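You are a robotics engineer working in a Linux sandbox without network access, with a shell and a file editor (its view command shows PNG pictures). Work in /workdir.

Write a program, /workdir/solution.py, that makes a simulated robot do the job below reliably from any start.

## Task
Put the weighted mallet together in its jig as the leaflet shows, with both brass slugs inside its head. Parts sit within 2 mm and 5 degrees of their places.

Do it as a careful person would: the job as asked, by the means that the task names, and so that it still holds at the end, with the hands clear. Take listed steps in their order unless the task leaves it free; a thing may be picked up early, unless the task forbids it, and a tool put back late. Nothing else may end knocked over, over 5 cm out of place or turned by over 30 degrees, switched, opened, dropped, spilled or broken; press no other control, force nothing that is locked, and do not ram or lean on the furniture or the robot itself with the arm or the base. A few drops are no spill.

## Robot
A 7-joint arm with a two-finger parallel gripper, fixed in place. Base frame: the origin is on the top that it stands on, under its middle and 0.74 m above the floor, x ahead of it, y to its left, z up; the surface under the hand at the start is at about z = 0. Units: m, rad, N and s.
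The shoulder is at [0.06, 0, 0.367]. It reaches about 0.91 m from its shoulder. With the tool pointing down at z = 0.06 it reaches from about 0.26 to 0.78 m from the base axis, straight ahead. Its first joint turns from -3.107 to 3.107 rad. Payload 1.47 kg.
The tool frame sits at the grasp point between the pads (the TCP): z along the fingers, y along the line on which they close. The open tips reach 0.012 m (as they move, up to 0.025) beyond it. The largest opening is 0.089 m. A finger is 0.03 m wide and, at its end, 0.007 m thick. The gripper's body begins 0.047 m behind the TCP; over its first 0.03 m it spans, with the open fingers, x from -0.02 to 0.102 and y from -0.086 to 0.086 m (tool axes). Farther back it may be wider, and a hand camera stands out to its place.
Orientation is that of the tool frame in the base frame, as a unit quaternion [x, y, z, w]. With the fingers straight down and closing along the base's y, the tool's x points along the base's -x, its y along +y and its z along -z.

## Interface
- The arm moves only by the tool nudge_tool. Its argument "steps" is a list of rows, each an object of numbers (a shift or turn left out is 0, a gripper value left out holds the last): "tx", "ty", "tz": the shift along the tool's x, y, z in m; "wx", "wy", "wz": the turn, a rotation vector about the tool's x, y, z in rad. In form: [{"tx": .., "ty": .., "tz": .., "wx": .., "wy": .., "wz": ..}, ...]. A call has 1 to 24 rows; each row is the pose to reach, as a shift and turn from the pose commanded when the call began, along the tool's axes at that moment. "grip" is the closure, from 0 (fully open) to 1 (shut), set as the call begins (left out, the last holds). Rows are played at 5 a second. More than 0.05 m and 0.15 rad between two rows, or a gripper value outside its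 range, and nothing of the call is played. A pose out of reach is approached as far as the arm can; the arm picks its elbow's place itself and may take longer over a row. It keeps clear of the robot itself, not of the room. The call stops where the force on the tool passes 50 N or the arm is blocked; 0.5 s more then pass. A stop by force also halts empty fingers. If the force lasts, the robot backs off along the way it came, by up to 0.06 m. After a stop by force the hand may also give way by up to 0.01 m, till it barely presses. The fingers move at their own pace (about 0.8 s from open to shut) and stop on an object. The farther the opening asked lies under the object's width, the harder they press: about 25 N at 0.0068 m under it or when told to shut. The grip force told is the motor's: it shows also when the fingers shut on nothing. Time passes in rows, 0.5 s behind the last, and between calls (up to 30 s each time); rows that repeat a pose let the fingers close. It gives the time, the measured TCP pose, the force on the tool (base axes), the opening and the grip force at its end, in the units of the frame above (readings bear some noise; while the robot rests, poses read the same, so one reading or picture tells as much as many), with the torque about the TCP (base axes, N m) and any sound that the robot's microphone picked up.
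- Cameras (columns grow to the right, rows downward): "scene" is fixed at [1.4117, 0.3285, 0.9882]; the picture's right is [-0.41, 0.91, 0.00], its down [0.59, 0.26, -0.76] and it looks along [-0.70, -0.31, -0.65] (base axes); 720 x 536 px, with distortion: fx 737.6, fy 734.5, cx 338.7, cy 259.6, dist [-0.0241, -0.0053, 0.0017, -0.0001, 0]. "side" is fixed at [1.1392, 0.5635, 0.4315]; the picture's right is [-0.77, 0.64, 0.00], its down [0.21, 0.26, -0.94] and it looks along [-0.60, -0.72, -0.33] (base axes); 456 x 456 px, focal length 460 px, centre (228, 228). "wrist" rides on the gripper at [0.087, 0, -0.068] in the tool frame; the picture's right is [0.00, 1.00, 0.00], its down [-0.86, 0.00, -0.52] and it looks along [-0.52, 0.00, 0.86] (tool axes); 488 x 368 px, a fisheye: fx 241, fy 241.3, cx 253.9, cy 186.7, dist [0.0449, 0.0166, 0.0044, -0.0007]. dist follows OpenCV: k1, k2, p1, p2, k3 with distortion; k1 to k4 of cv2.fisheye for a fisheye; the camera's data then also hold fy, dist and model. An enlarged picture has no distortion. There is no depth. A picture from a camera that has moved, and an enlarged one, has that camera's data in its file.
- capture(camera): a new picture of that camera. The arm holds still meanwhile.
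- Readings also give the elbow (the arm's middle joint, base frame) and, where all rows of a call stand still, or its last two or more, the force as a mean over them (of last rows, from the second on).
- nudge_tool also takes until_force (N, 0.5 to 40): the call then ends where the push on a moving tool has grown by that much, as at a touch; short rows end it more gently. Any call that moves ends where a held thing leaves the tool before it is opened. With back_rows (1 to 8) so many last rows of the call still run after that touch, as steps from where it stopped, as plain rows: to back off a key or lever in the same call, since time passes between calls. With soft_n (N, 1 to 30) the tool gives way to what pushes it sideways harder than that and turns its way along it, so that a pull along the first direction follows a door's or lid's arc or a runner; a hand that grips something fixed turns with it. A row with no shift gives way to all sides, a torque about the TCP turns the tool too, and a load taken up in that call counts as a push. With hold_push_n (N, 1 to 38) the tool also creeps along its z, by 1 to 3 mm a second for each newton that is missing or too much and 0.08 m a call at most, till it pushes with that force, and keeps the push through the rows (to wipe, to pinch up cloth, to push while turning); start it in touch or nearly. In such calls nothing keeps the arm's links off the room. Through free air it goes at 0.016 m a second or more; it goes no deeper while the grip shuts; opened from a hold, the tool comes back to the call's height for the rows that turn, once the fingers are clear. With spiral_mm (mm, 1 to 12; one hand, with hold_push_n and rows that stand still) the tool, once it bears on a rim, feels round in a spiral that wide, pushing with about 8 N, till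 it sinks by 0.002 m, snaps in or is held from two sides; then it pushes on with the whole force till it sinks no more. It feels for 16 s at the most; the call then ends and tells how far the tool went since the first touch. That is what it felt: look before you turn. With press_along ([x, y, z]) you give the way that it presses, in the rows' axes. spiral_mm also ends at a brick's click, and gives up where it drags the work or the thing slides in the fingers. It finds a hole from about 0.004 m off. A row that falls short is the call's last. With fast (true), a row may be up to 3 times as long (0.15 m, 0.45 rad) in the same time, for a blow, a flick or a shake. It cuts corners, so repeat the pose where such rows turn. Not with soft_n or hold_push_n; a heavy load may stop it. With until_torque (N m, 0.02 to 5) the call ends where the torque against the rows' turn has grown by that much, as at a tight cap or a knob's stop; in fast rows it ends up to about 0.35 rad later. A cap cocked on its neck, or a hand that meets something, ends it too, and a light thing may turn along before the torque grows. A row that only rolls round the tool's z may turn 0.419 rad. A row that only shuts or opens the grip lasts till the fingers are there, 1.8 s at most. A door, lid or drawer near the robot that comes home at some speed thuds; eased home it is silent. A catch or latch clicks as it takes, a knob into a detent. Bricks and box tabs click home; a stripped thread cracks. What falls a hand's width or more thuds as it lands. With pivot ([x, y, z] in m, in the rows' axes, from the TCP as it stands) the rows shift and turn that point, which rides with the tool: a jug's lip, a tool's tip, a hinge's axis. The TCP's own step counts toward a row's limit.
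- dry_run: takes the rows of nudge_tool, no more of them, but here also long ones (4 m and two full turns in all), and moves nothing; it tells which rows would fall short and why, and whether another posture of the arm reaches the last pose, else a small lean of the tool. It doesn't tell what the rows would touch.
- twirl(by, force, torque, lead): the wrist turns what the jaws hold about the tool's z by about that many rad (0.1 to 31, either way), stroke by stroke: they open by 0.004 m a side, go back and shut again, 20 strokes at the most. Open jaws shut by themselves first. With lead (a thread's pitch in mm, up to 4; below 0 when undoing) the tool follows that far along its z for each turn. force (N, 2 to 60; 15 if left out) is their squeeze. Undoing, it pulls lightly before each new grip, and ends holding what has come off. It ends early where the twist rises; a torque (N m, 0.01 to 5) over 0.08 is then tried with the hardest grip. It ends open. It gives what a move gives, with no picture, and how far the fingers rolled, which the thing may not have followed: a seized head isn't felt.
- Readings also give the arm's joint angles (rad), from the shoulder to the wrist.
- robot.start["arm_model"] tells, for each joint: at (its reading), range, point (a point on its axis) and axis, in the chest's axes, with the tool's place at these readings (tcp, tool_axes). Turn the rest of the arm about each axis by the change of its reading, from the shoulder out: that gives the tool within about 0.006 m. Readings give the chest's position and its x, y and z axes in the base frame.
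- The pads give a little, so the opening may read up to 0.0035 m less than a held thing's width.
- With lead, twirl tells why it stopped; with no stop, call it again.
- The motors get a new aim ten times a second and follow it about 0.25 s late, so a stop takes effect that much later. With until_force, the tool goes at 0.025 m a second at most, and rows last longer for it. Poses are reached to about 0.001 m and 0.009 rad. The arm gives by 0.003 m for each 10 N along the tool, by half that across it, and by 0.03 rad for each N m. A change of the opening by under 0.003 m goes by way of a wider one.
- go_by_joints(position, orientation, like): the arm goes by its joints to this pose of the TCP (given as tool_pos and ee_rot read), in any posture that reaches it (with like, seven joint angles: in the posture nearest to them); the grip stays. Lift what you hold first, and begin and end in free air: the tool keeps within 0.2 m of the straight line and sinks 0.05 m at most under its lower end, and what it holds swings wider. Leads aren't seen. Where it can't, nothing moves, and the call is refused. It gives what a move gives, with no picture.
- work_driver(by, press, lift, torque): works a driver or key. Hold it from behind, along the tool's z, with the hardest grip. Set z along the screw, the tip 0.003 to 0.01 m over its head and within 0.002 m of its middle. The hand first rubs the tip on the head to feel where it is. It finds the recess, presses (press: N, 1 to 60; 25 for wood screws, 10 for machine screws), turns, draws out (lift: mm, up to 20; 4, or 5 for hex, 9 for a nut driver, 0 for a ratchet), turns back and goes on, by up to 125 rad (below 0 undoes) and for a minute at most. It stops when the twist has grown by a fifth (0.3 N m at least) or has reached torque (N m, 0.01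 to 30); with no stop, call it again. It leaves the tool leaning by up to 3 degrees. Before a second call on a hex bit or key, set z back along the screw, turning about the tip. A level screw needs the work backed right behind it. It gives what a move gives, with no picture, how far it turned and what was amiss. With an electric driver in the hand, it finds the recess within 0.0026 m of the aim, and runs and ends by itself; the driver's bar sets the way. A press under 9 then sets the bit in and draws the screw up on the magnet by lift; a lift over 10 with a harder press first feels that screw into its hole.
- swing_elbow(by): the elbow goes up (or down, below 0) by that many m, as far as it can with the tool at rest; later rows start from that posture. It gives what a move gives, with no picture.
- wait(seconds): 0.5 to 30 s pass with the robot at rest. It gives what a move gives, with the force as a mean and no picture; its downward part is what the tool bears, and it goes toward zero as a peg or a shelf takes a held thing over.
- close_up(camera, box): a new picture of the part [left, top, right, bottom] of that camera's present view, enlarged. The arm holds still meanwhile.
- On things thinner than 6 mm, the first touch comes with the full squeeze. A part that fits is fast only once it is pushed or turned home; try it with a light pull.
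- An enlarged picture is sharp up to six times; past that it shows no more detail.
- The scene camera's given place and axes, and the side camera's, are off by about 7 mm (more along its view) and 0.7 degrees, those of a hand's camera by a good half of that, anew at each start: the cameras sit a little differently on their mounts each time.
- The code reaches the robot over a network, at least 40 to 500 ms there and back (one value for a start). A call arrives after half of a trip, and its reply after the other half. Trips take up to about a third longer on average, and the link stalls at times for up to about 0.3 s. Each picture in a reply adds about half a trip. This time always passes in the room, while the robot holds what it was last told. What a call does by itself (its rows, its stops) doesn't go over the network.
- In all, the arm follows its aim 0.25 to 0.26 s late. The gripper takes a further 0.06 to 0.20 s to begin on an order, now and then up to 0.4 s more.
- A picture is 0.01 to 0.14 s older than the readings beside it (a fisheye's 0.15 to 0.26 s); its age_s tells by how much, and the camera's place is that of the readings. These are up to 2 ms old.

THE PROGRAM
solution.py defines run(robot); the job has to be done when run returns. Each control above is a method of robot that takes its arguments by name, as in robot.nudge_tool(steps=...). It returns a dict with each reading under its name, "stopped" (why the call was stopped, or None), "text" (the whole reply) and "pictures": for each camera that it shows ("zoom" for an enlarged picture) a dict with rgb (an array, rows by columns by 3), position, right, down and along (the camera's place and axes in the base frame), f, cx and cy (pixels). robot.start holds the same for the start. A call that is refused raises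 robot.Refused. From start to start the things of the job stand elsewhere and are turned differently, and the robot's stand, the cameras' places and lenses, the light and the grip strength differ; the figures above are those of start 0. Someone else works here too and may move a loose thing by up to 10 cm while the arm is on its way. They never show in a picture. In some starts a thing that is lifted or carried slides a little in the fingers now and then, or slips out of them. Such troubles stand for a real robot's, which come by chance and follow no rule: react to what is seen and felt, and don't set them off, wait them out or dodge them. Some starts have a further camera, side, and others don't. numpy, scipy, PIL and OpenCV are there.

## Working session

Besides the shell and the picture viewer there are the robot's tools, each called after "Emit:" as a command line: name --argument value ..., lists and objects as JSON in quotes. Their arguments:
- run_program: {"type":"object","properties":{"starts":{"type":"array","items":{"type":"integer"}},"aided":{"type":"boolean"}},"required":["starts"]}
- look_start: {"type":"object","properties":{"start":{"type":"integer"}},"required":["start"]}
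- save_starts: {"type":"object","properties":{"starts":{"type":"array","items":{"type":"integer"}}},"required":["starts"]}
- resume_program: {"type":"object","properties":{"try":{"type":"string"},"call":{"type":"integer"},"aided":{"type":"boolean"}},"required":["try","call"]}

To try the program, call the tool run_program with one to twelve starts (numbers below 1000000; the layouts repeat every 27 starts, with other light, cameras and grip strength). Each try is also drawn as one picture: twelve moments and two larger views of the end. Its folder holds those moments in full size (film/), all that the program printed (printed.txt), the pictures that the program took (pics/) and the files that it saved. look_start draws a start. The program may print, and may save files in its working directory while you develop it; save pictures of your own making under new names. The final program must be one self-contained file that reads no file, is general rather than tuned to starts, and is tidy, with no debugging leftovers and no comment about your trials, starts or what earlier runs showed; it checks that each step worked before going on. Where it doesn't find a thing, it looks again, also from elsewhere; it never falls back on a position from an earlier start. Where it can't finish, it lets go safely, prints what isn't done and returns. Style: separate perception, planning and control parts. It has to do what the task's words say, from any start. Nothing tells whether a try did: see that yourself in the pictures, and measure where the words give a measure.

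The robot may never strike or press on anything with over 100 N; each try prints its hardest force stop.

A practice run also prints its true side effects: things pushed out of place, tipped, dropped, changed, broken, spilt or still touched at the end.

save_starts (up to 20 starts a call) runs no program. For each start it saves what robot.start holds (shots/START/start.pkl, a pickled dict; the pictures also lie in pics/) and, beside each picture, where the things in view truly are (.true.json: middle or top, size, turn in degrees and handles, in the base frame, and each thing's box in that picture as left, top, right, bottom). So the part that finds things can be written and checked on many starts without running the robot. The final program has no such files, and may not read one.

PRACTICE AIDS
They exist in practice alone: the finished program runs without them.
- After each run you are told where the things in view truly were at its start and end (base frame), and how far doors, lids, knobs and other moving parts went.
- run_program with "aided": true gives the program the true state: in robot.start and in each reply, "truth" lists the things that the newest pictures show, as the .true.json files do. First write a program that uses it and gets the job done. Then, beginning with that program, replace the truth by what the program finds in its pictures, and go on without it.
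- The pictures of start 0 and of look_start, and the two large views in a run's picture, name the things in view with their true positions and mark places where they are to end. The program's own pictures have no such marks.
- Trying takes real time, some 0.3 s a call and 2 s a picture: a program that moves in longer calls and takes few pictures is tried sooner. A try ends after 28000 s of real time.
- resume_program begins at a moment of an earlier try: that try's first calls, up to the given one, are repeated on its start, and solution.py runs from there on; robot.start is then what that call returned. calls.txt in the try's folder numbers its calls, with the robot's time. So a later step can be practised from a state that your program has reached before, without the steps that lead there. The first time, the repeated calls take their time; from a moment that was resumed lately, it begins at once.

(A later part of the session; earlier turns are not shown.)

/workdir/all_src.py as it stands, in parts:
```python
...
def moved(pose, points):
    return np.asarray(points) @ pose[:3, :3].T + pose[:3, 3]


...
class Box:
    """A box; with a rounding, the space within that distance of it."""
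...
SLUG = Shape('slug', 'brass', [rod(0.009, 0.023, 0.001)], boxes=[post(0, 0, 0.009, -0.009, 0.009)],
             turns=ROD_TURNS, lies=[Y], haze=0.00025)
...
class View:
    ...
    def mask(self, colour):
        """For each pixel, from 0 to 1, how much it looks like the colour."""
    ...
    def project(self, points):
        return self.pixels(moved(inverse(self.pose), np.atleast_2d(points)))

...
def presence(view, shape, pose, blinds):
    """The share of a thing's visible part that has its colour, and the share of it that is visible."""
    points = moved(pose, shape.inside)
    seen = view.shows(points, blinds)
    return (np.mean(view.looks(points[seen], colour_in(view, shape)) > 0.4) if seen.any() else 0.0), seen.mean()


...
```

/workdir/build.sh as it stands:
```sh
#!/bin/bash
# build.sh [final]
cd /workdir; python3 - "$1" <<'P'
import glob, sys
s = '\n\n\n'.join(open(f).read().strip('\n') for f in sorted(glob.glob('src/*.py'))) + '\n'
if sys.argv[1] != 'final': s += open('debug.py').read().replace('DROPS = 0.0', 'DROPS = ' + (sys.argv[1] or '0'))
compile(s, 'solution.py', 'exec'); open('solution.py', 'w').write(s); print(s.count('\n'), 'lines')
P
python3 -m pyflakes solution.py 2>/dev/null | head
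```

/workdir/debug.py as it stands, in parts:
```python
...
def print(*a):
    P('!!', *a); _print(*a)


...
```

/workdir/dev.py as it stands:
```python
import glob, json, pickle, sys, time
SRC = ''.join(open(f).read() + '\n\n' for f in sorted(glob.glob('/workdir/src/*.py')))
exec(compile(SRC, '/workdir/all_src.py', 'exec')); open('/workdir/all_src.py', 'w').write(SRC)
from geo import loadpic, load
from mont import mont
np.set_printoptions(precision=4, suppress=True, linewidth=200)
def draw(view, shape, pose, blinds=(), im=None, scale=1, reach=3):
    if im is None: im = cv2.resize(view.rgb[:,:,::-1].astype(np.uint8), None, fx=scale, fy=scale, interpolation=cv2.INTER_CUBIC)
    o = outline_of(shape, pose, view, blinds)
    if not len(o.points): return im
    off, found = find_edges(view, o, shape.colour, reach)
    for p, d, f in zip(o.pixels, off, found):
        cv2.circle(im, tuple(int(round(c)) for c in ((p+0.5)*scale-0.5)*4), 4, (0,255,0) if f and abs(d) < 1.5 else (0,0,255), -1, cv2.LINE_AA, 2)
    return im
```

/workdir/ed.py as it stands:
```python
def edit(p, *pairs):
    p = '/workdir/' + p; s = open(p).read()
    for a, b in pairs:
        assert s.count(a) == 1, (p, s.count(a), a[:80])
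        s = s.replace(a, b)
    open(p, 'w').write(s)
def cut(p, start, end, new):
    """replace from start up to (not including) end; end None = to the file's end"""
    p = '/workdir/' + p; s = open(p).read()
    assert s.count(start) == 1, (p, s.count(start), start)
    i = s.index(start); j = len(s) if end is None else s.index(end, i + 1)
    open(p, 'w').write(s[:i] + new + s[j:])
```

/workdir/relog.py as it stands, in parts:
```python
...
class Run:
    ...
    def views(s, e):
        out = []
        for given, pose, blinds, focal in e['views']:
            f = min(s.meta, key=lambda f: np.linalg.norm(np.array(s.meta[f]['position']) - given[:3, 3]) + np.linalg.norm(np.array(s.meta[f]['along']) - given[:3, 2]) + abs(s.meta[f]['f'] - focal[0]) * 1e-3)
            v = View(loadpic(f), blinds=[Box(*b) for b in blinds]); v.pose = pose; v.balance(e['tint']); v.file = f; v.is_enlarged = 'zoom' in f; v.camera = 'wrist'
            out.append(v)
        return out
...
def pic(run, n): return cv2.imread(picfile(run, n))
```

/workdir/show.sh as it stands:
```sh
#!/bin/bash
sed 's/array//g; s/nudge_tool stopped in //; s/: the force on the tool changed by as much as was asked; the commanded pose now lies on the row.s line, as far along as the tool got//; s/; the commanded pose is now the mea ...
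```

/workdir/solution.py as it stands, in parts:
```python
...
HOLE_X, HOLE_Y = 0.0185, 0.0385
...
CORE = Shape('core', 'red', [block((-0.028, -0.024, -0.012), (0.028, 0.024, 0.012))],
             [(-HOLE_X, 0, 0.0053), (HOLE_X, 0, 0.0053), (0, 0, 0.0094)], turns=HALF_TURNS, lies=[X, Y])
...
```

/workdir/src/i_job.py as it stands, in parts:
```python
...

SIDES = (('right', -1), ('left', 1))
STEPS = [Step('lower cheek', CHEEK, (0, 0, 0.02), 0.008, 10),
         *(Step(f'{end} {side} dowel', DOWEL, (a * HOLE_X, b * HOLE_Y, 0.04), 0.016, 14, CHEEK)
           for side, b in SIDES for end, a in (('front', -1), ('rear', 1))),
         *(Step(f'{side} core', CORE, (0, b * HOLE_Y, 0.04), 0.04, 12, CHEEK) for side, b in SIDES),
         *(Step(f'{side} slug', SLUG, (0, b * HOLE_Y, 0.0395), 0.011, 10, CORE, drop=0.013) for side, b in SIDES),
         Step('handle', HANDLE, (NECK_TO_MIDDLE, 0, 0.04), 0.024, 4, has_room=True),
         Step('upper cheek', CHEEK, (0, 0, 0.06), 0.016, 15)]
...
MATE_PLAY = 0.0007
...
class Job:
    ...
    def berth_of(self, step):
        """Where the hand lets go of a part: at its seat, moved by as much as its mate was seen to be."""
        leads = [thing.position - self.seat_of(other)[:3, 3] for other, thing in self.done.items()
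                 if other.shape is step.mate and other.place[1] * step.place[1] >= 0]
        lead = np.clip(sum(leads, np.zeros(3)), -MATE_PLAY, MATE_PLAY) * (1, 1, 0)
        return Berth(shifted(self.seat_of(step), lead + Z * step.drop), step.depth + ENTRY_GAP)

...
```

```bash
cd /workdir && cat src/f_kinematics.py; cat t_gap.py; python3 t_gap.py 017
```

```text
# =============================================================================
# Planning: the arm's kinematics and the room that it needs
# =============================================================================

TOOL_DOWN = np.diag([-1.0, 1.0, -1.0])
JOINT_WEIGHTS = np.array([0.6, 0.6, 0.4, 0.4, 0.2, 0.2, 0.1])      # about how far a radian moves the hand
JOINT_MARGIN = 0.2
CRUISE_MARGIN = 0.011


class Kinematics:
    """Works on many postures at once: joints are arrays of n by 7, poses of n by 4 by 4."""

    def __init__(self, start):
        model, chest = start['arm_model'], np.array(start['chest position'])
        self.known = np.array(model['at'])
        self.low, self.high = np.array(model['range']).T
        self.points, self.axes = np.array(model['point']) + chest, unit(model['axis'])
        self.skews = np.array([np.cross(np.eye(3), axis) for axis in self.axes])
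        self.tool = pose_of(model['tcp'] + chest, Rotation.from_matrix(np.transpose(model['tool_axes'])).as_matrix())

    def forward(self, joints):
        """The tool's poses, and a point on each joint's axis with that axis."""
        change = np.atleast_2d(joints) - self.known
        count = len(change)
        rotation, shift = np.tile(np.eye(3), (count, 1, 1)), np.zeros((count, 3))
        points, axes = np.empty((2, count, 7, 3))
        sines, versines = np.sin(change)[..., None, None], 1 - np.cos(change)[..., None, None]
        for k, skew in enumerate(self.skews):
            points[:, k], axes[:, k] = rotation @ self.points[k] + shift, rotation @ self.axes[k]
            rotation = rotation @ (np.eye(3) + sines[:, k] * skew + versines[:, k] * (skew @ skew))
            shift = points[:, k] - rotation @ self.points[k]
        tools = np.tile(np.eye(4), (count, 1, 1))
        tools[:, :3, :3], tools[:, :3, 3] = rotation @ self.tool[:3, :3], rotation @ self.tool[:3, 3] + shift
        return tools, points, axes

    def _jacobians(self, joints):
        tools, points, axes = self.forward(joints)
        return tools, np.concatenate([np.cross(axes, tools[:, None, :3, 3] - points), 0.3 * axes], 2).swapaxes(1, 2)

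    def solve(self, goals, seeds, rounds=14, wrap=False):
        """Postures near the seeds for these poses of the tool, and which of them get there."""
        joints = np.array(seeds, float)
        for _ in range(rounds):
            tools, jacobians = self._jacobians(joints)
            left = goals[..., :3, :3] @ tools[:, :3, :3].swapaxes(1, 2)
            axis = (left - left.swapaxes(1, 2))[:, [2, 0, 1], [1, 2, 0]] / 2
            angle = np.arctan2(np.linalg.norm(axis, axis=1), (np.trace(left, axis1=1, axis2=2) - 1) / 2)
            error = np.c_[goals[..., :3, 3] - tools[:, :3, 3], 0.3 * unit(axis) * angle[:, None]]
            damped = jacobians @ jacobians.swapaxes(1, 2) + 2e-4 * np.eye(6)
            step = (jacobians.swapaxes(1, 2) @ np.linalg.solve(damped, error[..., None]))[..., 0]
            joints += step * np.minimum(1, 0.5 / (np.abs(step).max(1, keepdims=True) + 1e-9))
            if wrap:
                joints[:, 6] = (joints[:, 6] + np.pi) % (2 * np.pi) - np.pi
            joints = np.clip(joints, self.low + JOINT_MARGIN, self.high - JOINT_MARGIN)
        return joints, np.linalg.norm(error, axis=1) < 0.0007

    def postures(self, goals):
        """Postures with the elbow up for each pose of the tool: the pose's number and the joints."""
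        variants = np.array([(0, 0), (0.4, 0), (-0.4, 0), (0.9, -0.7), (-0.9, 0.7), (0, 1.6), (0, -1.6)])
        numbers = np.repeat(np.arange(len(goals)), 2 * len(variants))
        swivel, forearm = np.tile(variants, (2 * len(goals), 1)).T
        wrist = goals[numbers, :3, 3] - 0.247 * goals[numbers, :3, 2] - SHOULDER
        far = np.clip((np.hypot(wrist[:, 0], wrist[:, 1]) - 0.3) / 0.4, 0, 1)
        seeds = np.column_stack([np.arctan2(wrist[:, 1], wrist[:, 0]) - 0.7 * swivel, 1.2 * far - 0.2, swivel,
                                 2.6 - 1.7 * far, forearm, np.full(len(far), 0.9), np.zeros(len(far))])
        across = self.forward(seeds)[0][:, :3, :2].swapaxes(1, 2) @ goals[numbers, :3, :1]
        roll = np.arctan2(across[:, 1, 0], across[:, 0, 0])
        other_end = np.tile(np.repeat([False, True], len(variants)), len(goals))
        seeds[:, 6] = np.where(other_end, -2.5 * np.sign(roll), roll)
        useful = ~other_end | (np.abs(roll) > 2)
        joints, reached = self.solve(goals[numbers[useful]], seeds[useful], rounds=24)
        return numbers[useful][reached], joints[reached]

    def strain(self, joints):
        """How awkward the postures are: near a joint's limit, near a dead point, twisted or bent back."""
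        spare = np.minimum(joints - self.low, self.high - joints)
        weakest = np.linalg.svd(self._jacobians(joints)[1], compute_uv=False)[:, -1]
        return (3 * np.maximum(0.45 - spare, 0).sum(1) + 15 * np.maximum(0.09 - weakest, 0)
                + 0.15 * np.abs(joints[:, [2, 4]]).sum(1) + 1.0 * (joints[:, 5] < 0))

    def link_balls(self, joints):
        """The tool's poses, and the centres and radii of balls that cover the arm."""
        tools, points, axes = self.forward(joints)
        shoulder, upper, elbow, wrist, flange = (points[:, k] for k in (1, 2, 3, 5, 6))
        knee, knuckle = wrist - 0.22 * axes[:, 4], flange - 0.097 * axes[:, 6]
        balls = [(shoulder + 0.7 * (upper - shoulder), 0.075), (upper, 0.08), (elbow, 0.085),
                 ((elbow + knee) / 2, 0.07), (knee, 0.06), (wrist + 0.67 * (knee - wrist), 0.06),
                 (wrist + 0.33 * (knee - wrist), 0.07), (wrist, 0.075), (knuckle, 0.06),
                 ((knuckle + flange) / 2, 0.055), (flange, 0.05)]
        return tools, np.stack([centre for centre, _ in balls], 1), np.array([radius for _, radius in balls])


def finger_balls(opening):
    """Rows of (x, y, z, radius) in the tool's frame that cover the fingers."""
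    half, tip, share = opening / 2, tip_reach(opening), opening / FULL_OPENING
    knuckle = np.array([0, 0.047 + 0.025 * share, -0.045 - 0.022 * share])
    root = np.array([0, half + 0.008, tip - 0.045])
    finger = balls_of(
        (grid(np.linspace(-0.0115, 0.0115, 5), [half + 0.0035], tip - np.linspace(0.0035, 0.0335, 4)), 0.0035),
        (grid((-PAD_HALF_WIDTH, PAD_HALF_WIDTH), (half, half + PAD_THICKNESS), [tip]), 0),
        (grid([0], [half + 0.007], tip - np.array([0.016, 0.026, 0.036])), 0.0075),
        (np.linspace(root, knuckle, 4), 0.014))
    return np.vstack([finger, finger * (1, -1, 1, 1)])


def balls_of(*groups):
    return np.vstack([np.c_[centres, np.full(len(centres), radius)] for centres, radius in groups])


BODY_BALLS = balls_of(
    (grid([0], (-0.035, -0.012, 0.012, 0.035), [-0.067]), 0.024), (grid([0], (-0.045, 0.045), [-0.08]), 0.023),
    (grid([0], (-0.016, 0.016), (-0.1, -0.135)), 0.042), (grid([-0.04], [0], (-0.095, -0.118)), 0.025),
    ([(0.086, 0, -0.07)], 0.027), ([(0.07, 0, -0.095), (0.05, 0, -0.117)], 0.017))


def hand_balls(opening):
    return np.vstack([finger_balls(opening), BODY_BALLS])


def part_balls(shape, pose):
    """Rows of (x, y, z, radius) that fill a part at this pose."""
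    groups = []
    for box in shape.boxes_at(pose):
        half = box.half + box.rounding
        radius = half.min()
        steps = [np.linspace(radius - h, h - radius, min(int(np.ceil(h / radius)), 6)) for h in half]
        groups.append((moved(box.pose, grid(*steps)), radius))
    return balls_of(*groups)


class Room:
    """Boxes that the robot has to keep clear of."""

    def __init__(self, boxes, cruise_level=0.0):
        self.boxes, self.cruise_floor = boxes, cruise_level - CRUISE_MARGIN
        self.bounds = np.array([(box.corners().min(0) - 0.02, box.corners().max(0) + 0.02) for box in boxes])

    @staticmethod
    def of(world, but=()):
        return Room([box.grown(0.002) for box in STAND] + [box.grown(0.001) for box in world.fixtures()]
                    + [box.grown(world.backdrop_doubt) for box in world.backdrop()]
                    + [box.widened(min(thing.doubt, 0.004)) for thing in world.things(but) for box in thing.boxes()],
                    world.cruise_level)

    def clearance(self, centres, radii, floor=0.0):
        """For each of n sets of m balls: how far, up to 0.02 m, it is from all boxes and from the floor."""
        room = np.minimum(centres[..., 2] - floor - radii, 0.02)
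        radii = np.broadcast_to(radii, room.shape)
        lows, highs = (centres - radii[..., None]).min(0), (centres + radii[..., None]).max(0)
        near = np.all((lows < self.bounds[:, 1:]) & (highs > self.bounds[:, :1]), axis=2)
        for k in np.flatnonzero(near.any(1)):
            some = near[k]
            room[:, some] = np.minimum(room[:, some], self.boxes[k].distance(centres[:, some]) - radii[:, some])
        return room.min(1)

    def for_hand(self, tools, balls, floor=0.0):
        centres = balls[:, :3] @ tools[:, :3, :3].swapaxes(1, 2) + tools[:, None, :3, 3]
        return self.clearance(centres, balls[:, 3], floor)

    def for_arm(self, kinematics, joints):
        return self.clearance(*kinematics.link_balls(joints)[1:], floor=0.005) - 0.003

    def for_cruise(self, kinematics, joints, balls):
        tools, centres, radii = kinematics.link_balls(joints)
        return np.minimum(self.for_hand(tools, balls, self.cruise_floor),
                          self.clearance(centres, radii, 0.015)) - CRUISE_MARGIN
from relog import *
for d in sorted(glob.glob(f'runs/{sys.argv[1]}_start*')):
    log = pickle.load(open(d + '/log.pkl', 'rb')); txt = open(d + '/dbg.txt').read()
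    S = [e for e in log if e['tag'] == 'seated']
    off = lambda e: ((inverse(e['guess']) @ SH[e['shape']].nearest_turn(e['pose'], e['guess']))[:2, 3] * 1e3).round(1)
    last = {}
    for e in S:
        if gap(e['guess'], e['pose'])[0] > 0: last[e['shape'], tuple(e['guess'][:3, 3].round(3))] = e
    o = {s: [off(e) for (n, _), e in last.items() if n == s] for s in ('cheek', 'core', 'handle')}
    if len(o['core']) < 2: continue
    part = txt[txt.rfind('take handle True'):]; part = part[:part.find('seated handle')]
    print(d[5:], 'cheek', o['cheek'][0], 'cores', o['core'][0], o['core'][1], 'gap %.1f' % (29 + o['core'][1][1] - o['core'][0][1]), 'handle stops', part.count('   stop'), o['handle'], 'top', o['cheek'][1:], 'stops', txt[txt.rfind('take cheek True'):].count('   stop'))
017_start10 cheek [-0.3 -0.6] cores [-0.7 -0.9] [-0.5 -0.5] gap 29.4 handle stops 1 [array([-0.3,  0.2])] top [array([-0.3, -0. ])] stops 0
017_start12 cheek [-0.2 -0.1] cores [-0.7 -0.1] [-0.1 -0.1] gap 29.0 handle stops 1 [array([0.7, 0.6])] top [array([-0.8,  0.8])] stops 0
017_start13 cheek [-0.4 -0.1] cores [-1.  -0.1] [-0.2  0.4] gap 29.5 handle stops 2 [array([-0.1,  0.6])] top [array([-0.3, -1. ])] stops 0
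017_start15 cheek [-0.2  0.5] cores [-0.6  0.4] [-0.2  1.1] gap 29.7 handle stops 1 [array([ 0. , -0.2])] top [array([-0.1, -0. ])] stops 0
017_start16 cheek [ 0.3 -0.2] cores [-0.1 -0.2] [-0.7 -0.1] gap 29.1 handle stops 40 [array([ 0.5, -0.6])] top [array([ 0.2, -0. ])] stops 0
017_start17 cheek [-0.3 -0.4] cores [-0.5 -0.6] [-1.1 -0.8] gap 28.8 handle stops 3 [array([-0.3, -0.3])] top [array([0.5, 0.5])] stops 1
017_start18 cheek [-0.5 -0.2] cores [-0.5 -0.4] [-0.6 -0.2] gap 29.2 handle stops 1 [array([0. , 0.1])] top [array([-0.6,  0.5])] stops 0
017_start19 cheek [-0.5  0. ] cores [-1.6 -0.8] [-0.3 -0.2] gap 29.6 handle stops 1 [array([-0.7, -0.2])] top [array([-2. , -0.7])] stops 0
017_start2 cheek [0.3 0.9] cores [-0.5  1.2] [-0.   0.9] gap 28.7 handle stops 1 [array([1.4, 0.6])] top [array([-0.1,  0.8])] stops 0
017_start6 cheek [0.1 0.7] cores [0.1 0.5] [-0.1  1.1] gap 29.6 handle stops 1 [array([0.5, 0.4])] top [array([-0.3,  0.5])] stops 1
```

```bash
cd /workdir && ./show.sh 017_start16 130 | awk '/take handle/{f=1} f' | head -50; ./show.sh 017_start16 130 | grep -A6 'take core True' | grep -E 'release|seated|held|stop' | head -20
```

```text
702 1033s take handle True tilt 20 w 27.2 cost 0.8 
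707 1038s held sup 0.98 n 245 0.9 0.5 -0.7 1.2 e -0.3 0.7 0.4
711 1040s held sup 0.98 n 246 1.3 0.2 -0.3 1.1 e -0.6 0.4 -0.2
713 1043s stop row 6 F -0.1 0.3 -1.1
715 1043s held sup 0.98 n 242 0.5 0. -0.5 -21.2 e -1.9 0.3 0.3
719 1045s held sup 0.97 n 239 0.4 -0.1 -0.3 -0.7 e -1.7 0.4 0. 
721 1049s stop row 7 F 0.5 0.7 -1.9
723 1049s held sup 0.97 n 237 0.2 -0.3 -0.2 -26.5 e -2.6 0.8 -0.1
727 1051s held sup 0.97 n 235 -0.2 0.3 -0. -1.7 e -2.8 0.5 0.4
729 1054s stop row 6 F 0.3 -0.2 0.1
731 1054s held sup 0.97 n 229 0. -0.1 -0. -17.3 e -2.7 0.5 0.5
735 1057s held sup 0.97 n 230 0.1 -0.1 -0.1 -0.1 e -2.3 0.4 0.3
737 1060s stop row 6 F 0.0 1.1 -1.7
739 1060s held sup 0.97 n 228 0. -0.2 -0.2 -14.8 e -1.9 0.5 0.8
743 1063s held sup 0.97 n 225 0.2 0.3 0.2 0.3 e -1.7 1. 0.7
745 1066s stop row 6 F 0.4 0.0 -1.3
747 1066s held sup 0.97 n 228 -0.3 -0.2 -0.1 -16.6 e -2.4 0.1 0.4
751 1068s held sup 0.97 n 224 0.2 0. -0.1 0.7 e -2.4 0.7 0.4
753 1072s stop row 6 F -0.3 0.5 -1.0
755 1072s held sup 0.97 n 226 -0.1 0. -0.1 -25.4 e -2.1 0.8 0.9
756 1073s !! handle: the handle does not go in
761 1076s held sup 0.97 n 225 0.5 0.1 0.2 -1.7 e -2.6 0.3 -0.1
765 1078s held sup 0.97 n 226 -0.2 -0.3 -0.3 -0.5 e -2.7 0.7 0.5
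767 1082s stop row 7 F 0.2 1.1 -1.7
769 1082s held sup 0.96 n 227 -0.2 0.1 -0.1 -34.7 e -1.4 0.6 0.1
773 1084s held sup 0.92 n 224 0.3 -0.1 -0.5 -3.2 e -2.2 0.2 0.4
775 1087s stop row 6 F 0.5 0.0 -2.1
777 1087s held sup 1.00 n 218 0.1 -0.3 0.4 -15.3 e -2.1 0.3 0.1
781 1089s held sup 0.96 n 224 0. 0.5 0. 0.8 e -1.7 0.8 0.8
783 1092s stop row 6 F 0.7 0.6 -1.4
785 1092s held sup 0.97 n 225 -0.3 0.3 -0.3 -30.9 e -1.7 0.9 0.3
789 1095s held sup 0.97 n 221 -0.2 -0.4 0.4 1.5 e -1.5 1. 0.8
791 1098s stop row 7 F 0.3 0.5 -0.7
793 1098s held sup 0.96 n 225 -0.2 0.2 -0.2 -31.1 e -1.4 0.3 0.8
797 1100s held sup 0.96 n 224 -0.4 0.2 0. 0.8 e -0.4 1. 0. 
799 1104s stop row 8 F -0.4 0.0 -1.4
801 1104s held sup 0.96 n 224 0.1 -0.3 -0. -43.5 e -0.3 0.9 0.4
805 1106s held sup 0.97 n 223 0.1 -0. -0.1 0.1 e -0.1 1.2 0.1
807 1110s stop row 7 F 0.1 0.1 -1.8
809 1110s held sup 0.95 n 224 0.2 -0. -0.5 -40.8 e -0.2 0.8 0.8
810 1111s !! handle: the handle does not go in
815 1116s held sup 0.95 n 208 0.8 0.1 1.7 19.1 e -1.3 1.4 -1.5
819 1117s held sup 0.97 n 208 0.7 -0.1 -1.1 -9.1 e -1.7 0.2 -0. 
821 1121s stop row 8 F 0.5 0.4 -1.2
823 1121s held sup 0.96 n 207 1.2 -0.2 -0.2 -53.2 e -2.7 1.2 -0.7
827 1123s held sup 0.97 n 207 0.6 0.3 0.4 2.9 e -3.2 0.5 -0.9
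829 1126s stop row 7 F -0.3 0.1 -1.1
831 1126s held sup 0.76 n 209 -0.1 0.2 -0. -37.4 e -2.2 0.5 0.3
835 1129s held sup 0.98 n 206 0.4 -0.3 0.1 20.6 e -2.7 0.3 -1. 
837 1132s stop row 6 F -0.2 -0.4 -1.0
590 886s held sup 0.96 n 149 0.4 -0.4 -0.3 -1.9 e -0.3 0.5 -0.3
593 887s held sup 0.95 n 147 0.3 -0. 0.2 0. e 0. 0.5 0.1
597 894s held sup 0.96 n 136 -0.2 -0.2 -0.4 -0.6 e 0.7 0.5 0.3
597 894s release at -0.2 -39. 40.3 F -0.4 -0.1 4.7
600 898s seated core True sup 0.95 n 244 0.1 0.2 -0.5 -3. 1.7 12.4
615 918s held sup 0.92 n 295 -1.7 -0.5 3.1 19.6 e 0.1 0.4 0. 
618 920s held sup 0.92 n 309 0.3 -0. -0.3 0.2 e 0. 0.5 0.4
621 921s held sup 0.92 n 309 -0.2 -0.1 0.3 -0.6 e -0.8 0.9 0.3
625 929s held sup 0.81 n 209 0.2 -0.1 0.3 -4.5 e -0.3 0.5 -0.2
625 929s release at -0.5 38. 39.8 F 1. 0.2 2.2
628 932s seated core True sup 0.87 n 312 0.7 0.1 -0.1 -0.8 -0.2 -1.1
```

```bash
cd /workdir && python3 - <<'P'
from ed import edit
edit('src/i_job.py',
("""SIDES = (('right', -1), ('left', 1))
""", """SIDES = (('right', -1), ('left', 1))
CORE_Y = HOLE_Y + 0.0004    # the cores are set at the outer end of their play, which leaves the handle most room
"""),
("CORE, (0, b * HOLE_Y, 0.04)", "CORE, (0, b * CORE_Y, 0.04)"),
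("SLUG, (0, b * HOLE_Y, 0.0395)", "SLUG, (0, b * CORE_Y, 0.0395)"),
("0.024, 4, has_room=True)", "0.024, 4, CORE, has_room=True)"),
("""moved by as much as its mate was seen to be.""", """moved by as much as its mates were seen to be."""),
("np.clip(sum(leads, np.zeros(3)), -MATE_PLAY, MATE_PLAY)", "np.clip(np.mean(leads or [np.zeros(3)], 0), -MATE_PLAY, MATE_PLAY)"),
)
P
./build.sh 0 && sed -i 's/^CORE_Y = HOLE_Y + 0.0004/CORE_Y = HOLE_Y - 0.0008/' solution.py && grep -n '^CORE_Y' solution.py
```

```text
2504 lines
2124:CORE_Y = HOLE_Y - 0.0008    # the cores are set at the outer end of their play, which leaves the handle most room
```

Emit:
run_program --starts '[14,16,10,13]' --aided true

```text
start 14: the program ran to its end; ended at 1308 s after 847 calls; force stops 0; side effects: none; picture: runs/018_start14/film.png
truly, at the start (base frame, m): mallet cheek middle [0.341, 0.23, 0.008], turned -138.0 degrees; mallet cheek middle [0.442, 0.289, 0.008], turned -136.0 degrees; mallet core middle [0.523, 0.183, 0.012], turned -150.0 degrees; brass slug middle [0.25, -0.269, 0.012], turned -178.0 degrees; mallet core middle [0.598, 0.302, 0.012], turned 41.0 degrees; brass slug middle [-0.074, -0.204, 0.012], turned 124.0 degrees; maple dowel middle [0.138, -0.257, 0.033], turned -143.0 degrees; maple dowel middle [0.104, -0.282, 0.033], turned -143.0 degrees; maple dowel middle [0.071, -0.308, 0.033], turned -143.0 degrees; maple dowel middle [0.038, -0.333, 0.033], turned -143.0 degrees; mallet handle middle [0.578, 0.04, 0.012], turned -144.0 degrees; mallet leaflet middle [0.56, -0.236, 0.133], turned -136.0 degrees
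truly, at the end (base frame, m): mallet cheek middle [0.35, 0.032, 0.02], turned -135.0 degrees; mallet cheek middle [0.442, 0.289, 0.008], turned -136.0 degrees; mallet core middle [0.322, 0.058, 0.04], turned -135.0 degrees; brass slug middle [0.25, -0.269, 0.012], turned -178.0 degrees; mallet core middle [0.376, 0.005, 0.04], turned -135.0 degrees; brass slug middle [0.322, 0.059, 0.04], turned -78.0 degrees; maple dowel middle [0.335, 0.072, 0.04], turned -62.0 degrees; maple dowel middle [0.309, 0.046, 0.04], turned -43.0 degrees; maple dowel middle [0.39, 0.018, 0.04], turned -79.0 degrees; maple dowel middle [0.363, -0.009, 0.04], turned -124.0 degrees; mallet handle middle [0.578, 0.04, 0.012], turned -144.0 degrees; mallet leaflet middle [0.56, -0.236, 0.133], turned -136.0 degrees
right slug: the slug is not seen to be home
left slug: the slug could not be taken
left slug: the slug could not be taken
left slug: the slug could not be taken
left slug: the slug could not be taken
left slug: the slug could not be taken
left slug: the slug could not be taken
left slug: the slug could not be taken
left slug: the slug could not be taken
left slug: the slug could not be taken
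left slug: the slug could not be taken
Stopped: gave up on the left slug.
Not done: left slug, handle, upper cheek.

start 16: the program ran to its end; ended at 527 s after 375 calls; force stops 0; side effects: none; picture: runs/018_start16/film.png
truly, at the start (base frame, m): mallet cheek middle [0.58, -0.174, 0.008], turned -173.0 degrees; mallet cheek middle [0.684, -0.104, 0.008], turned -153.0 degrees; mallet core middle [0.814, -0.239, 0.012], turned -166.0 degrees; brass slug middle [0.245, -0.01, 0.012], turned -33.0 degrees; mallet core middle [0.758, 0.028, 0.012], turned 97.0 degrees; brass slug middle [0.273, -0.053, 0.012], turned 148.0 degrees; maple dowel middle [0.12, -0.228, 0.033], turned 159.0 degrees; maple dowel middle [0.081, -0.212, 0.033], turned 159.0 degrees; maple dowel middle [0.042, -0.197, 0.033], turned 159.0 degrees; maple dowel middle [0.003, -0.182, 0.033], turned 159.0 degrees; mallet handle middle [0.73, -0.328, 0.012], turned 178.0 degrees; dowel rack middle [0.061, -0.205, 0.011], turned 159.0 degrees; mallet leaflet middle [0.504, -0.51, 0.133], turned -170.0 degrees
truly, at the end (base frame, m): mallet cheek middle [0.47, -0.225, 0.02], turned -180.0 degrees; mallet cheek middle [0.471, -0.225, 0.06], turned 180.0 degrees; mallet core middle [0.471, -0.264, 0.04], turned 0.0 degrees; brass slug middle [0.471, -0.264, 0.04], turned -34.0 degrees; mallet core middle [0.471, -0.186, 0.04], turned 0.0 degrees; brass slug middle [0.471, -0.186, 0.04], turned 172.0 degrees; maple dowel middle [0.489, -0.186, 0.04], turned 79.0 degrees; maple dowel middle [0.452, -0.186, 0.04], turned -146.0 degrees; maple dowel middle [0.489, -0.264, 0.04], turned 102.0 degrees; maple dowel middle [0.452, -0.264, 0.04], turned 169.0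 degrees; mallet handle middle [0.369, -0.226, 0.04], turned 180.0 degrees; mallet leaflet middle [0.504, -0.51, 0.133], turned -170.0 degrees
front right dowel: the dowel has left the fingers
right slug: the slug is not seen to be home
left slug: the slug is not seen to be home
The mallet is put together.

start 10: the program ran to its end; ended at 631 s after 409 calls; force stops 0; side effects: none; picture: runs/018_start10/film.png
truly, at the start (base frame, m): mallet cheek middle [0.699, -0.228, 0.008], turned -130.0 degrees; mallet cheek middle [0.549, -0.062, 0.008], turned -170.0 degrees; mallet core middle [0.785, -0.382, 0.012], turned 44.0 degrees; brass slug middle [0.293, -0.241, 0.012], turned 145.0 degrees; mallet core middle [0.66, -0.34, 0.012], turned 0.0 degrees; brass slug middle [0.213, -0.146, 0.012], turned 148.0 degrees; maple dowel middle [0.314, 0.084, 0.033], turned 98.0 degrees; maple dowel middle [0.308, 0.126, 0.033], turned 98.0 degrees; maple dowel middle [0.303, 0.168, 0.033], turned 98.0 degrees; maple dowel middle [0.297, 0.209, 0.033], turned 98.0 degrees; mallet handle middle [0.528, -0.579, 0.012], turned -54.0 degrees; mallet leaflet middle [0.172, -0.388, 0.133], turned 133.0 degrees
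truly, at the end (base frame, m): mallet cheek middle [0.456, -0.208, 0.06], turned 135.0 degrees; mallet cheek middle [0.456, -0.209, 0.02], turned 135.0 degrees; mallet core middle [0.429, -0.236, 0.04], turned -45.0 degrees; brass slug middle [0.484, -0.182, 0.04], turned 164.0 degrees; mallet core middle [0.484, -0.182, 0.04], turned -45.0 degrees; brass slug middle [0.429, -0.237, 0.04], turned 145.0 degrees; maple dowel middle [0.497, -0.195, 0.04], turned 169.0 degrees; maple dowel middle [0.471, -0.169, 0.04], turned 124.0 degrees; maple dowel middle [0.442, -0.249, 0.04], turned 34.0 degrees; maple dowel middle [0.416, -0.223, 0.04], turned -34.0 degrees; mallet handle middle [0.384, -0.137, 0.04], turned 135.0 degrees; mallet leaflet middle [0.172, -0.388, 0.133], turned 133.0 degrees
left slug: the slug is not seen to be home
handle: the handle is not seen to be home
The mallet is put together.

start 13: the program ran to its end; ended at 494 s after 337 calls; force stops 0; side effects: none; picture: runs/018_start13/film.png
truly, at the start (base frame, m): mallet cheek middle [0.442, 0.164, 0.008], turned -121.0 degrees; mallet cheek middle [0.5, 0.379, 0.008], turned 6.0 degrees; mallet core middle [0.293, 0.355, 0.012], turned -69.0 degrees; brass slug middle [0.349, -0.177, 0.012], turned -18.0 degrees; mallet core middle [0.709, 0.202, 0.012], turned 85.0 degrees; brass slug middle [-0.139, -0.185, 0.012], turned 129.0 degrees; maple dowel middle [0.098, -0.233, 0.033], turned -153.0 degrees; maple dowel middle [0.061, -0.252, 0.033], turned -153.0 degrees; maple dowel middle [0.023, -0.271, 0.033], turned -153.0 degrees; maple dowel middle [-0.014, -0.29, 0.033], turned -153.0 degrees; mallet handle middle [0.628, 0.031, 0.012], turned 174.0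 degrees; mallet leaflet middle [0.457, -0.28, 0.133], turned -141.0 degrees; dowel rack middle [0.042, -0.261, 0.011], turned -153.0 degrees
truly, at the end (base frame, m): mallet cheek middle [0.351, 0.032, 0.02], turned -135.0 degrees; mallet cheek middle [0.351, 0.031, 0.06], turned 45.0 degrees; mallet core middle [0.324, 0.059, 0.04], turned -135.0 degrees; brass slug middle [0.324, 0.059, 0.04], turned 12.0 degrees; mallet core middle [0.378, 0.004, 0.04], turned -135.0 degrees; brass slug middle [0.379, 0.005, 0.04], turned -59.0 degrees; maple dowel middle [0.337, 0.072, 0.04], turned -57.0 degrees; maple dowel middle [0.31, 0.046, 0.04], turned -89.0 degrees; maple dowel middle [0.391, 0.018, 0.04], turned -88.0 degrees; maple dowel middle [0.365, -0.009, 0.04], turned -44.0 degrees; mallet handle middle [0.279, -0.041, 0.04], turned -135.0 degrees; mallet leaflet middle [0.457, -0.28, 0.133], turned -141.0 degrees
right slug: the slug is not seen to be home
left slug: the slug is not seen to be home
The mallet is put together.
```

```bash
cd /workdir && ./show.sh 018_start14 150 | awk '/take slug/{f=1} f' | head -40; for s in 16 10 13; do echo == $s; ./show.sh 018_start$s 120 | awk '/take handle/{f=1} f' | grep -E 'stop|release|seated|!!'; done
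```

```text
214 355s take slug False tilt 10 w 31.7 cost 0.4 
220 368s scan wrist cpu 0.6 -slug
221 368s measure True sup 0.71 n 117 e -0.2 -0.3 -0.5
227 381s take slug True tilt 20 w 17.8 cost 0.8 
236 396s release at -0.2 -38.7 53. F -0.8 0.1 -0.8
239 400s seated slug False
239 400s !! right slug: the slug is not seen to be home
244 405s seated slug True
248 410s scan wrist cpu 0.5 +slug0.25 -0.269 e 0.1 0.3 -0.5
248 410s suspects wrist slug 
253 418s measure False sup 0.72 n 108 e 0. 0.6 -0.5
253 418s take slug False tilt 10 w 31.7 cost 0.3 
258 426s scan wrist cpu 0.6 +slug0.249 -0.269 e-0.6 0.1 -0.5 -slug
258 426s suspects wrist slug 
263 433s measure False sup 0.74 n 108 e 0.1 0.4 -0.5
263 433s take slug False tilt 10 w 32.5 cost 0.3 
268 441s scan wrist cpu 0.6 +slug0.249 -0.269 e-0.6 0.2 -0.5 -slug
268 441s suspects wrist slug 
273 449s measure False sup 0.72 n 108 e 0.2 0.6 -0.5
273 449s take slug False tilt 10 w 32.2 cost 0.3 
278 455s scan wrist cpu 0.7 +slug0.25 -0.269 e-0.2 0.2 -0.5 -slug
278 455s suspects wrist slug 
283 463s measure False sup 0.73 n 108 e -0.1 0.6 -0.5
283 463s take slug False tilt 10 w 32.2 cost 0.3 
288 470s scan wrist cpu 0.6 +slug0.249 -0.269 e-0.7 -0. -0.5 -slug
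288 470s suspects wrist slug 
293 478s measure False sup 0.74 n 108 e -0.2 0.6 -0.5
293 478s take slug False tilt 10 w 32.6 cost 0.3 
298 484s scan wrist cpu 0.6 +slug0.25 -0.269 e-0.2 0.2 -0.5 -slug
298 484s suspects wrist slug 
303 491s measure False sup 0.72 n 108 e -0. 0.6 -0.5
303 491s take slug False tilt 10 w 31.9 cost 0.3 
303 491s !! left slug: the slug could not be taken
308 498s scan wrist cpu 0.7 +slug0.249 -0.269 e-0.7 0.1 -0.5 -slug
308 498s suspects wrist slug 
313 506s measure False sup 0.74 n 108 e 0.1 0.5 -0.5
313 506s take slug False tilt 10 w 31.9 cost 0.3 
318 513s scan wrist cpu 0.6 +slug0.249 -0.269 e-1. -0.1 -0.5 -slug
318 513s suspects wrist slug -0.245 -0.097
323 522s measure False sup 0.73 n 108 e -0.1 0.4 -0.5
== 16
325 469s stop row 6 F -0.4 -0.6 -0.6
327 474s stop row 5 F -0.6 0.4 0.1
335 481s stop row 7 F 0.3 -1.3 -1.2
340 489s stop row 2 F 0.9 0.5 0.1
340 489s release at 102.3 0.7 40.4 F 0.9 0.5 0.1
344 492s seated handle True sup 1.00 n 247 0.4 -0.8 0.1 0. 0.9 0.8
367 517s release at -0.5 0.1 60.5 F 0.5 0.3 0.7
371 523s seated cheek True sup 0.69 n 356 0.6 -0.5 0.1 3.7 -0.2 -0.1
375 527s !! The mallet is put together.
== 10
294 474s release at 100.3 0.4 39.8 F -0.6 0.3 0.9
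298 477s seated handle False sup 1.00 n 234 0.9 -1.5 -0.3 0.5 0.7 1. 
298 477s !! handle: the handle is not seen to be home
304 483s seated handle False sup 0.98 n 230 1.1 -1.8 -0. -0.2 1. 2.5
309 489s seated handle False sup 1.00 n 206 0.9 -1.5 0.1 -0.1 -0. 3.3
315 498s seated handle False sup 0.98 n 197 1. -2. 0.3 -0.4 -0.6 2.5
351 552s stop row 11 F -0.2 -0.6 0.8
353 558s stop row 2 F -1.2 0.5 1.4
361 567s stop row 11 F -0.4 -0.5 0.6
363 572s stop row 2 F 0.9 -0.9 -0.2
371 582s stop row 17 F -0.2 0.5 0.5
374 584s release at 101.4 0.2 40. F 0.4 -0.8 1.3
378 588s seated handle True sup 1.00 n 253 0.1 -0.1 -0.3 1. 1.1 4.2
401 618s release at -0.5 -0.1 60.4 F 0.3 -1.8 0.7
405 624s seated cheek True sup 0.74 n 372 -0.3 -0.9 0.3 6.1 -4.9 0.9
409 630s !! The mallet is put together.
== 13
297 447s stop row 17 F -0.8 0.0 0.5
300 449s release at 101.3 1. 40.3 F 0.5 0.9 1. 
304 452s seated handle True sup 1.00 n 235 1.1 -0.8 -0.2 0.1 -0.1 0.7
329 484s release at -0.1 0.8 60.1 F 0.1 -0.2 0.9
333 487s seated cheek True sup 0.81 n 334 0.8 -0.3 0.2 2. -1.2 1.2
337 494s !! The mallet is put together.
```

```bash
cd /workdir && cat relog.py; cat src/c_vision.py | sed -n 1,135p; ls runs/018_start14/pics | sed -n 1,400p | grep -E '^2[45]' 
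```

```text
from dev import *
import os
class Run:
    def __init__(s, name):
        s.dir = f'/workdir/runs/{name}'; s.log = pickle.load(open(s.dir + '/log.pkl', 'rb'))
        s.meta = {f: json.load(open(f[:-4] + '.json')) for f in sorted(glob.glob(s.dir + '/pics/*.png')) if os.path.exists(f[:-4] + '.json')}
    def views(s, e):
        out = []
        for given, pose, blinds, focal in e['views']:
            f = min(s.meta, key=lambda f: np.linalg.norm(np.array(s.meta[f]['position']) - given[:3, 3]) + np.linalg.norm(np.array(s.meta[f]['along']) - given[:3, 2]) + abs(s.meta[f]['f'] - focal[0]) * 1e-3)
            v = View(loadpic(f), blinds=[Box(*b) for b in blinds]); v.pose = pose; v.balance(e['tint']); v.file = f; v.is_enlarged = 'zoom' in f; v.camera = 'wrist'
            out.append(v)
        return out
SH = {s.name: s for s in (CHEEK, CORE, DOWEL, SLUG, HANDLE, STOPS, RACK)}
def picfile(run, n):
    calls = [int(l.split()[0]) for l in open(f'/workdir/runs/{run}/calls.txt') if l.split()[-1] in ('capture', 'close_up')]
    files = [f for f in sorted(glob.glob(f'/workdir/runs/{run}/pics/*.png'), key=lambda f: int(os.path.basename(f).split('_')[0])) if not os.path.basename(f).startswith('000_')]
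    assert len(calls) == len(files), (len(calls), len(files))
    return files[max(k for k, c in enumerate(calls) if c <= n)]
def pic(run, n): return cv2.imread(picfile(run, n))
# =============================================================================
# Perception: pictures, and fitting the outline of a model to them
# =============================================================================

# Colours as log(R/G) and log(B/G), taken relative to the green of the bench.
COLOURS = {'bench': (0.0, 0.0), 'grey': (0.10, 0.06), 'maple': (0.21, -0.18), 'brass': (0.25, -0.52),
           'walnut': (0.35, -0.11), 'red': (0.68, -0.16), 'blue': (-0.33, 0.36)}


def chroma(rgb):
    log = np.log(np.asarray(rgb, np.float32) + 4)
    return np.stack([log[..., 0] - log[..., 1], log[..., 2] - log[..., 1]], -1)


def tint_distance(tint, colour):
    """How far the tints are from a colour; one that is only deeper than the colour counts as near."""
    own = np.array(COLOURS[colour], np.float32)
    if colour in ('red', 'blue', 'brass'):
        tint = tint / np.maximum(tint @ own / (own @ own), 1)[..., None]
    return np.hypot(tint[..., 0] - own[0], tint[..., 1] - own[1])


def likeness(tint, colour):
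    """From 0 to 1: how much nearer these tints are to one colour than to the others."""
    own = tint_distance(tint, colour)
    other = np.minimum.reduce([tint_distance(tint, name) for name in COLOURS if name != colour])
    return np.clip(0.5 + (other - own) / (other + own + 1e-6), 0, 1)


class View:
    """A picture with its camera."""

    def __init__(self, picture, correction=np.eye(4), blinds=(), doubt=0.025):
        self.doubt = doubt      # how far off a place on the bench may be seen
        self.rgb = np.asarray(picture['rgb'], np.float32)
        self.height, self.width = self.rgb.shape[:2]
        axes = np.column_stack([picture['right'], picture['down'], picture['along']])
        self.given_pose = pose_of(picture['position'], Rotation.from_matrix(axes).as_matrix())
        self.pose = correction @ self.given_pose
        self.focal = np.array([picture['f'], picture.get('fy', picture['f'])], float)
        self.centre = np.array([picture['cx'], picture['cy']], float)
        self.model, self.dist = picture.get('model'), np.array(picture.get('dist', ()), float)
        self.blinds = list(blinds)
        self.smooth = cv2.GaussianBlur(self.rgb, (0, 0), 0.7)
        self.camera, self.is_enlarged, self.tint = None, False, None
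        self._masks = {}

    @property
    def eye(self):
        return self.pose[:3, 3]

    def bench_tint(self):
        """The tint of the bench: the commonest one near that of the greenest pixels."""
        tint = chroma(self.smooth[::3, ::3]).reshape(-1, 2)
        tint = tint[(self.smooth[::3, ::3, 1].ravel() > 45) & (np.abs(tint).max(1) < 0.3)]
        green = -(2 * tint[:, 0] + tint[:, 1])
        middle = np.median(tint[green >= np.percentile(green, 85)], 0)
        for _ in range(6):
            middle = np.median(tint[np.linalg.norm(tint - middle, axis=1) < 0.06], 0)
        return middle

    def balance(self, bench_tint):
        self.tint = chroma(self.smooth) - bench_tint

    def mask(self, colour):
        """For each pixel, from 0 to 1, how much it looks like the colour."""
        if colour not in self._masks:
            light = self.smooth.mean(2)
            if colour == 'paper':
                bench = np.median(light[self.mask('bench') > 0.7])
                mask = (tint_distance(self.tint, 'grey') < 0.11) * np.clip(2.5 * (light / bench - 1.15), 0, 1)
            elif colour == 'yellowish':
                mask = np.minimum(self.mask('brass') + self.mask('maple'), 1)
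            else:
                mask = likeness(self.tint, colour) * (light > 14)
            self._masks[colour] = mask.astype(np.float32)
        return self._masks[colour]

    def pixels(self, local):
        """Pixels of points that are given in the camera's frame."""
        if self.model == 'fisheye':
            radius = np.maximum(np.hypot(local[:, 0], local[:, 1]), 1e-9)
            angle = np.arctan2(radius, local[:, 2])
            bent = angle * np.polyval(np.r_[self.dist[::-1], 1], np.minimum(angle, 1.5) ** 2)
            plane = local[:, :2] * (bent / radius)[:, None]
        else:
            plane = local[:, :2] / np.maximum(local[:, 2:], 1e-4)
            if len(self.dist):
                k1, k2, p1, p2, k3 = self.dist
                x, y = plane.T
                r2 = np.minimum(x * x + y * y, 1.5)
                radial = 1 + r2 * (k1 + r2 * (k2 + r2 * k3))
                plane = np.column_stack([x * radial + 2 * p1 * x * y + p2 * (r2 + 2 * x * x),
                                         y * radial + p1 * (r2 + 2 * y * y) + 2 * p2 * x * y])
        return plane * self.focal + self.centre

    def project(self, points):
        return self.pixels(moved(inverse(self.pose), np.atleast_2d(points)))

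    def rays(self, pixels):
        plane = ((np.atleast_2d(pixels) - self.centre) / self.focal).reshape(-1, 1, 2).astype(float)
        if self.model == 'fisheye':
            plane = cv2.fisheye.undistortPoints(plane, np.eye(3), self.dist)
        elif len(self.dist):
            plane = cv2.undistortPoints(plane, np.eye(3), self.dist)
        return unit(np.c_[plane.reshape(-1, 2), np.ones(len(plane))]) @ self.pose[:3, :3].T

    def on_level(self, pixels, height):
        """Where the pixels' rays meet a level plane."""
        rays = self.rays(pixels)
        return self.eye + rays * ((height - self.eye[2]) / np.minimum(rays[:, 2], -1e-3))[:, None]

    def shows(self, points, blinds=(), border=2, bare=False):
        """Which points are in the picture and, unless bare, behind neither the robot nor the blinds."""
        points = np.atleast_2d(points)
        u, v = self.project(points).T
        seen = (u > border) & (v > border) & (u < self.width - 1 - border) & (v < self.height - 1 - border)
        seen &= unit(points - self.eye) @ self.pose[:3, 2] > 0.45
        if seen.any() and not bare:
            seen[seen] = ~hidden(self.eye, points[seen], self.blinds + list(blinds))
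        return seen

    @staticmethod
    def sample(image, pixels):
        """The image's values at a two-dimensional array of pixels."""
        pixels = pixels.astype(np.float32)
        return cv2.remap(image, pixels[..., 0], pixels[..., 1], cv2.INTER_LINEAR, borderMode=cv2.BORDER_REPLICATE)

    def looks(self, points, colour):
        """From 0 to 1, how much the picture has the colour at each point."""
        u, v = np.round(self.project(points)).astype(int).T
        return self.mask(colour)[np.clip(v, 0, self.height - 1), np.clip(u, 0, self.width - 1)]

    def silhouette(self, pieces):
        """The pixels that convex pieces cover, each given by its corners."""
240_zoom.json
240_zoom.png
243_zoom.json
243_zoom.png
248_wrist.json
248_wrist.png
249_zoom.json
249_zoom.png
255_wrist.json
255_wrist.png
256_zoom.json
256_zoom.png
257_zoom.json
257_zoom.png
```

```bash
cd /workdir && cat > t_m.py <<'P'
from relog import *
r = Run('018_start14')
e = [e for e in r.log if e['tag'] == 'measure' and e['shape'] == 'slug']
ims = []
for x in (e[0], e[-1], e[1]):
    v = r.views(x)[0]; blinds = [Box(*b) for b in x['world']]
    pts = moved(x['pose'], SLUG.inside); u = v.project(pts).round().astype(int)
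    t = v.tint[u[:, 1], u[:, 0]]
    print(x['n'], presence(v, SLUG, x['pose'], []), 'tint', np.percentile(t, [10, 50, 90], axis=0).round(2).tolist())
    m = np.dstack([v.mask('brass'), v.mask('maple'), v.mask('grey')]) * 255
    ims.append(np.vstack([cv2.resize(v.rgb[..., ::-1], (300, 300)), cv2.resize(m, (300, 300))]))
cv2.imwrite('v/tv.png', np.hstack(ims))
P
python3 t_m.py
```

```text
214 (np.float64(0.36), np.float64(1.0)) tint [[0.13, -0.56], [0.16, -0.32], [0.27, -0.27]]
843 (np.float64(0.4), np.float64(1.0)) tint [[0.14, -0.54], [0.17, -0.32], [0.27, -0.27]]
221 (np.float64(0.98), np.float64(1.0)) tint [[0.23, -0.54], [0.29, -0.49], [0.3, -0.46]][ WARN:0@3.249] global loadsave.cpp:1063 imwrite_ Unsupported depth image for selected encoder is fallbacked to CV_8U.
```

View /workdir/v/tv.png

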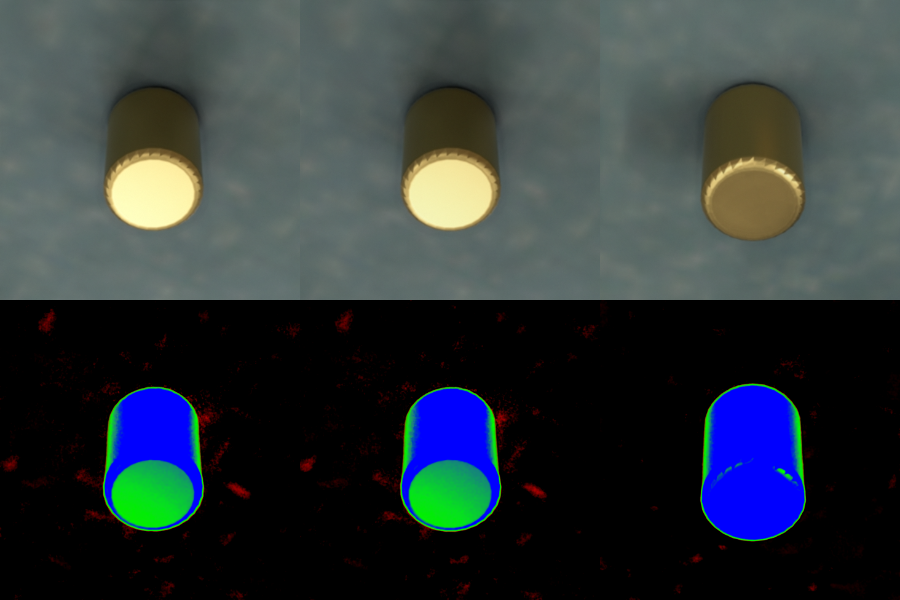

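```bash
cd /workdir && ./show.sh 018_start16 120 | awk '/take handle/{f=1} f' | head -16; cat > t_m.py <<'P'
from relog import *
ims = []
for run in ('018_start14', '018_start16', '018_start10', '018_start13'):
    for l in open(f'runs/{run}/dbg.txt'):
        if 'seated slug False' in l:
            n = int(l[1:].split()[0]); ims.append(cv2.resize(pic(run, n), (260, 260)))
cv2.imwrite('v/tv.png', np.hstack(ims))
P
python3 t_m.py
```

```text
314 459s take handle True tilt 20 w 27.1 cost 0.8 
319 464s held sup 0.97 n 243 0.6 0.4 -0.9 -5.1 e 0.7 1. 0.3
323 465s held sup 0.97 n 243 1.2 0.6 0.1 1. e -1. 0.5 0.3
325 469s stop row 6 F -0.4 -0.6 -0.6
327 474s stop row 5 F -0.6 0.4 0.1
329 474s held sup 0.97 n 236 -0. -0.6 -1. -104.8 e -0.1 0.3 0. 
333 477s held sup 0.98 n 226 0.3 0.1 -0.3 0.5 e -0.7 0.4 0.4
335 481s stop row 7 F 0.3 -1.3 -1.2
339 488s held sup 0.97 n 223 0.6 0.1 -0.2 -9.4 e -0.8 0.3 0.4
340 489s stop row 2 F 0.9 0.5 0.1
340 489s release at 102.3 0.7 40.4 F 0.9 0.5 0.1
344 492s seated handle True sup 1.00 n 247 0.4 -0.8 0.1 0. 0.9 0.8
349 497s measure True sup 0.89 n 428 e 0.4 0.8 -0. 
355 508s take cheek True tilt 0 w 56.0 cost 0.3 
359 511s held sup 0.81 n 414 -0.4 -0.2 0. -2.4 e 0.7 0.8 0.2
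363 512s held sup 0.84 n 404 -0. 0.2 6.2 -4.3 e -0.2 0.5 0. 
```

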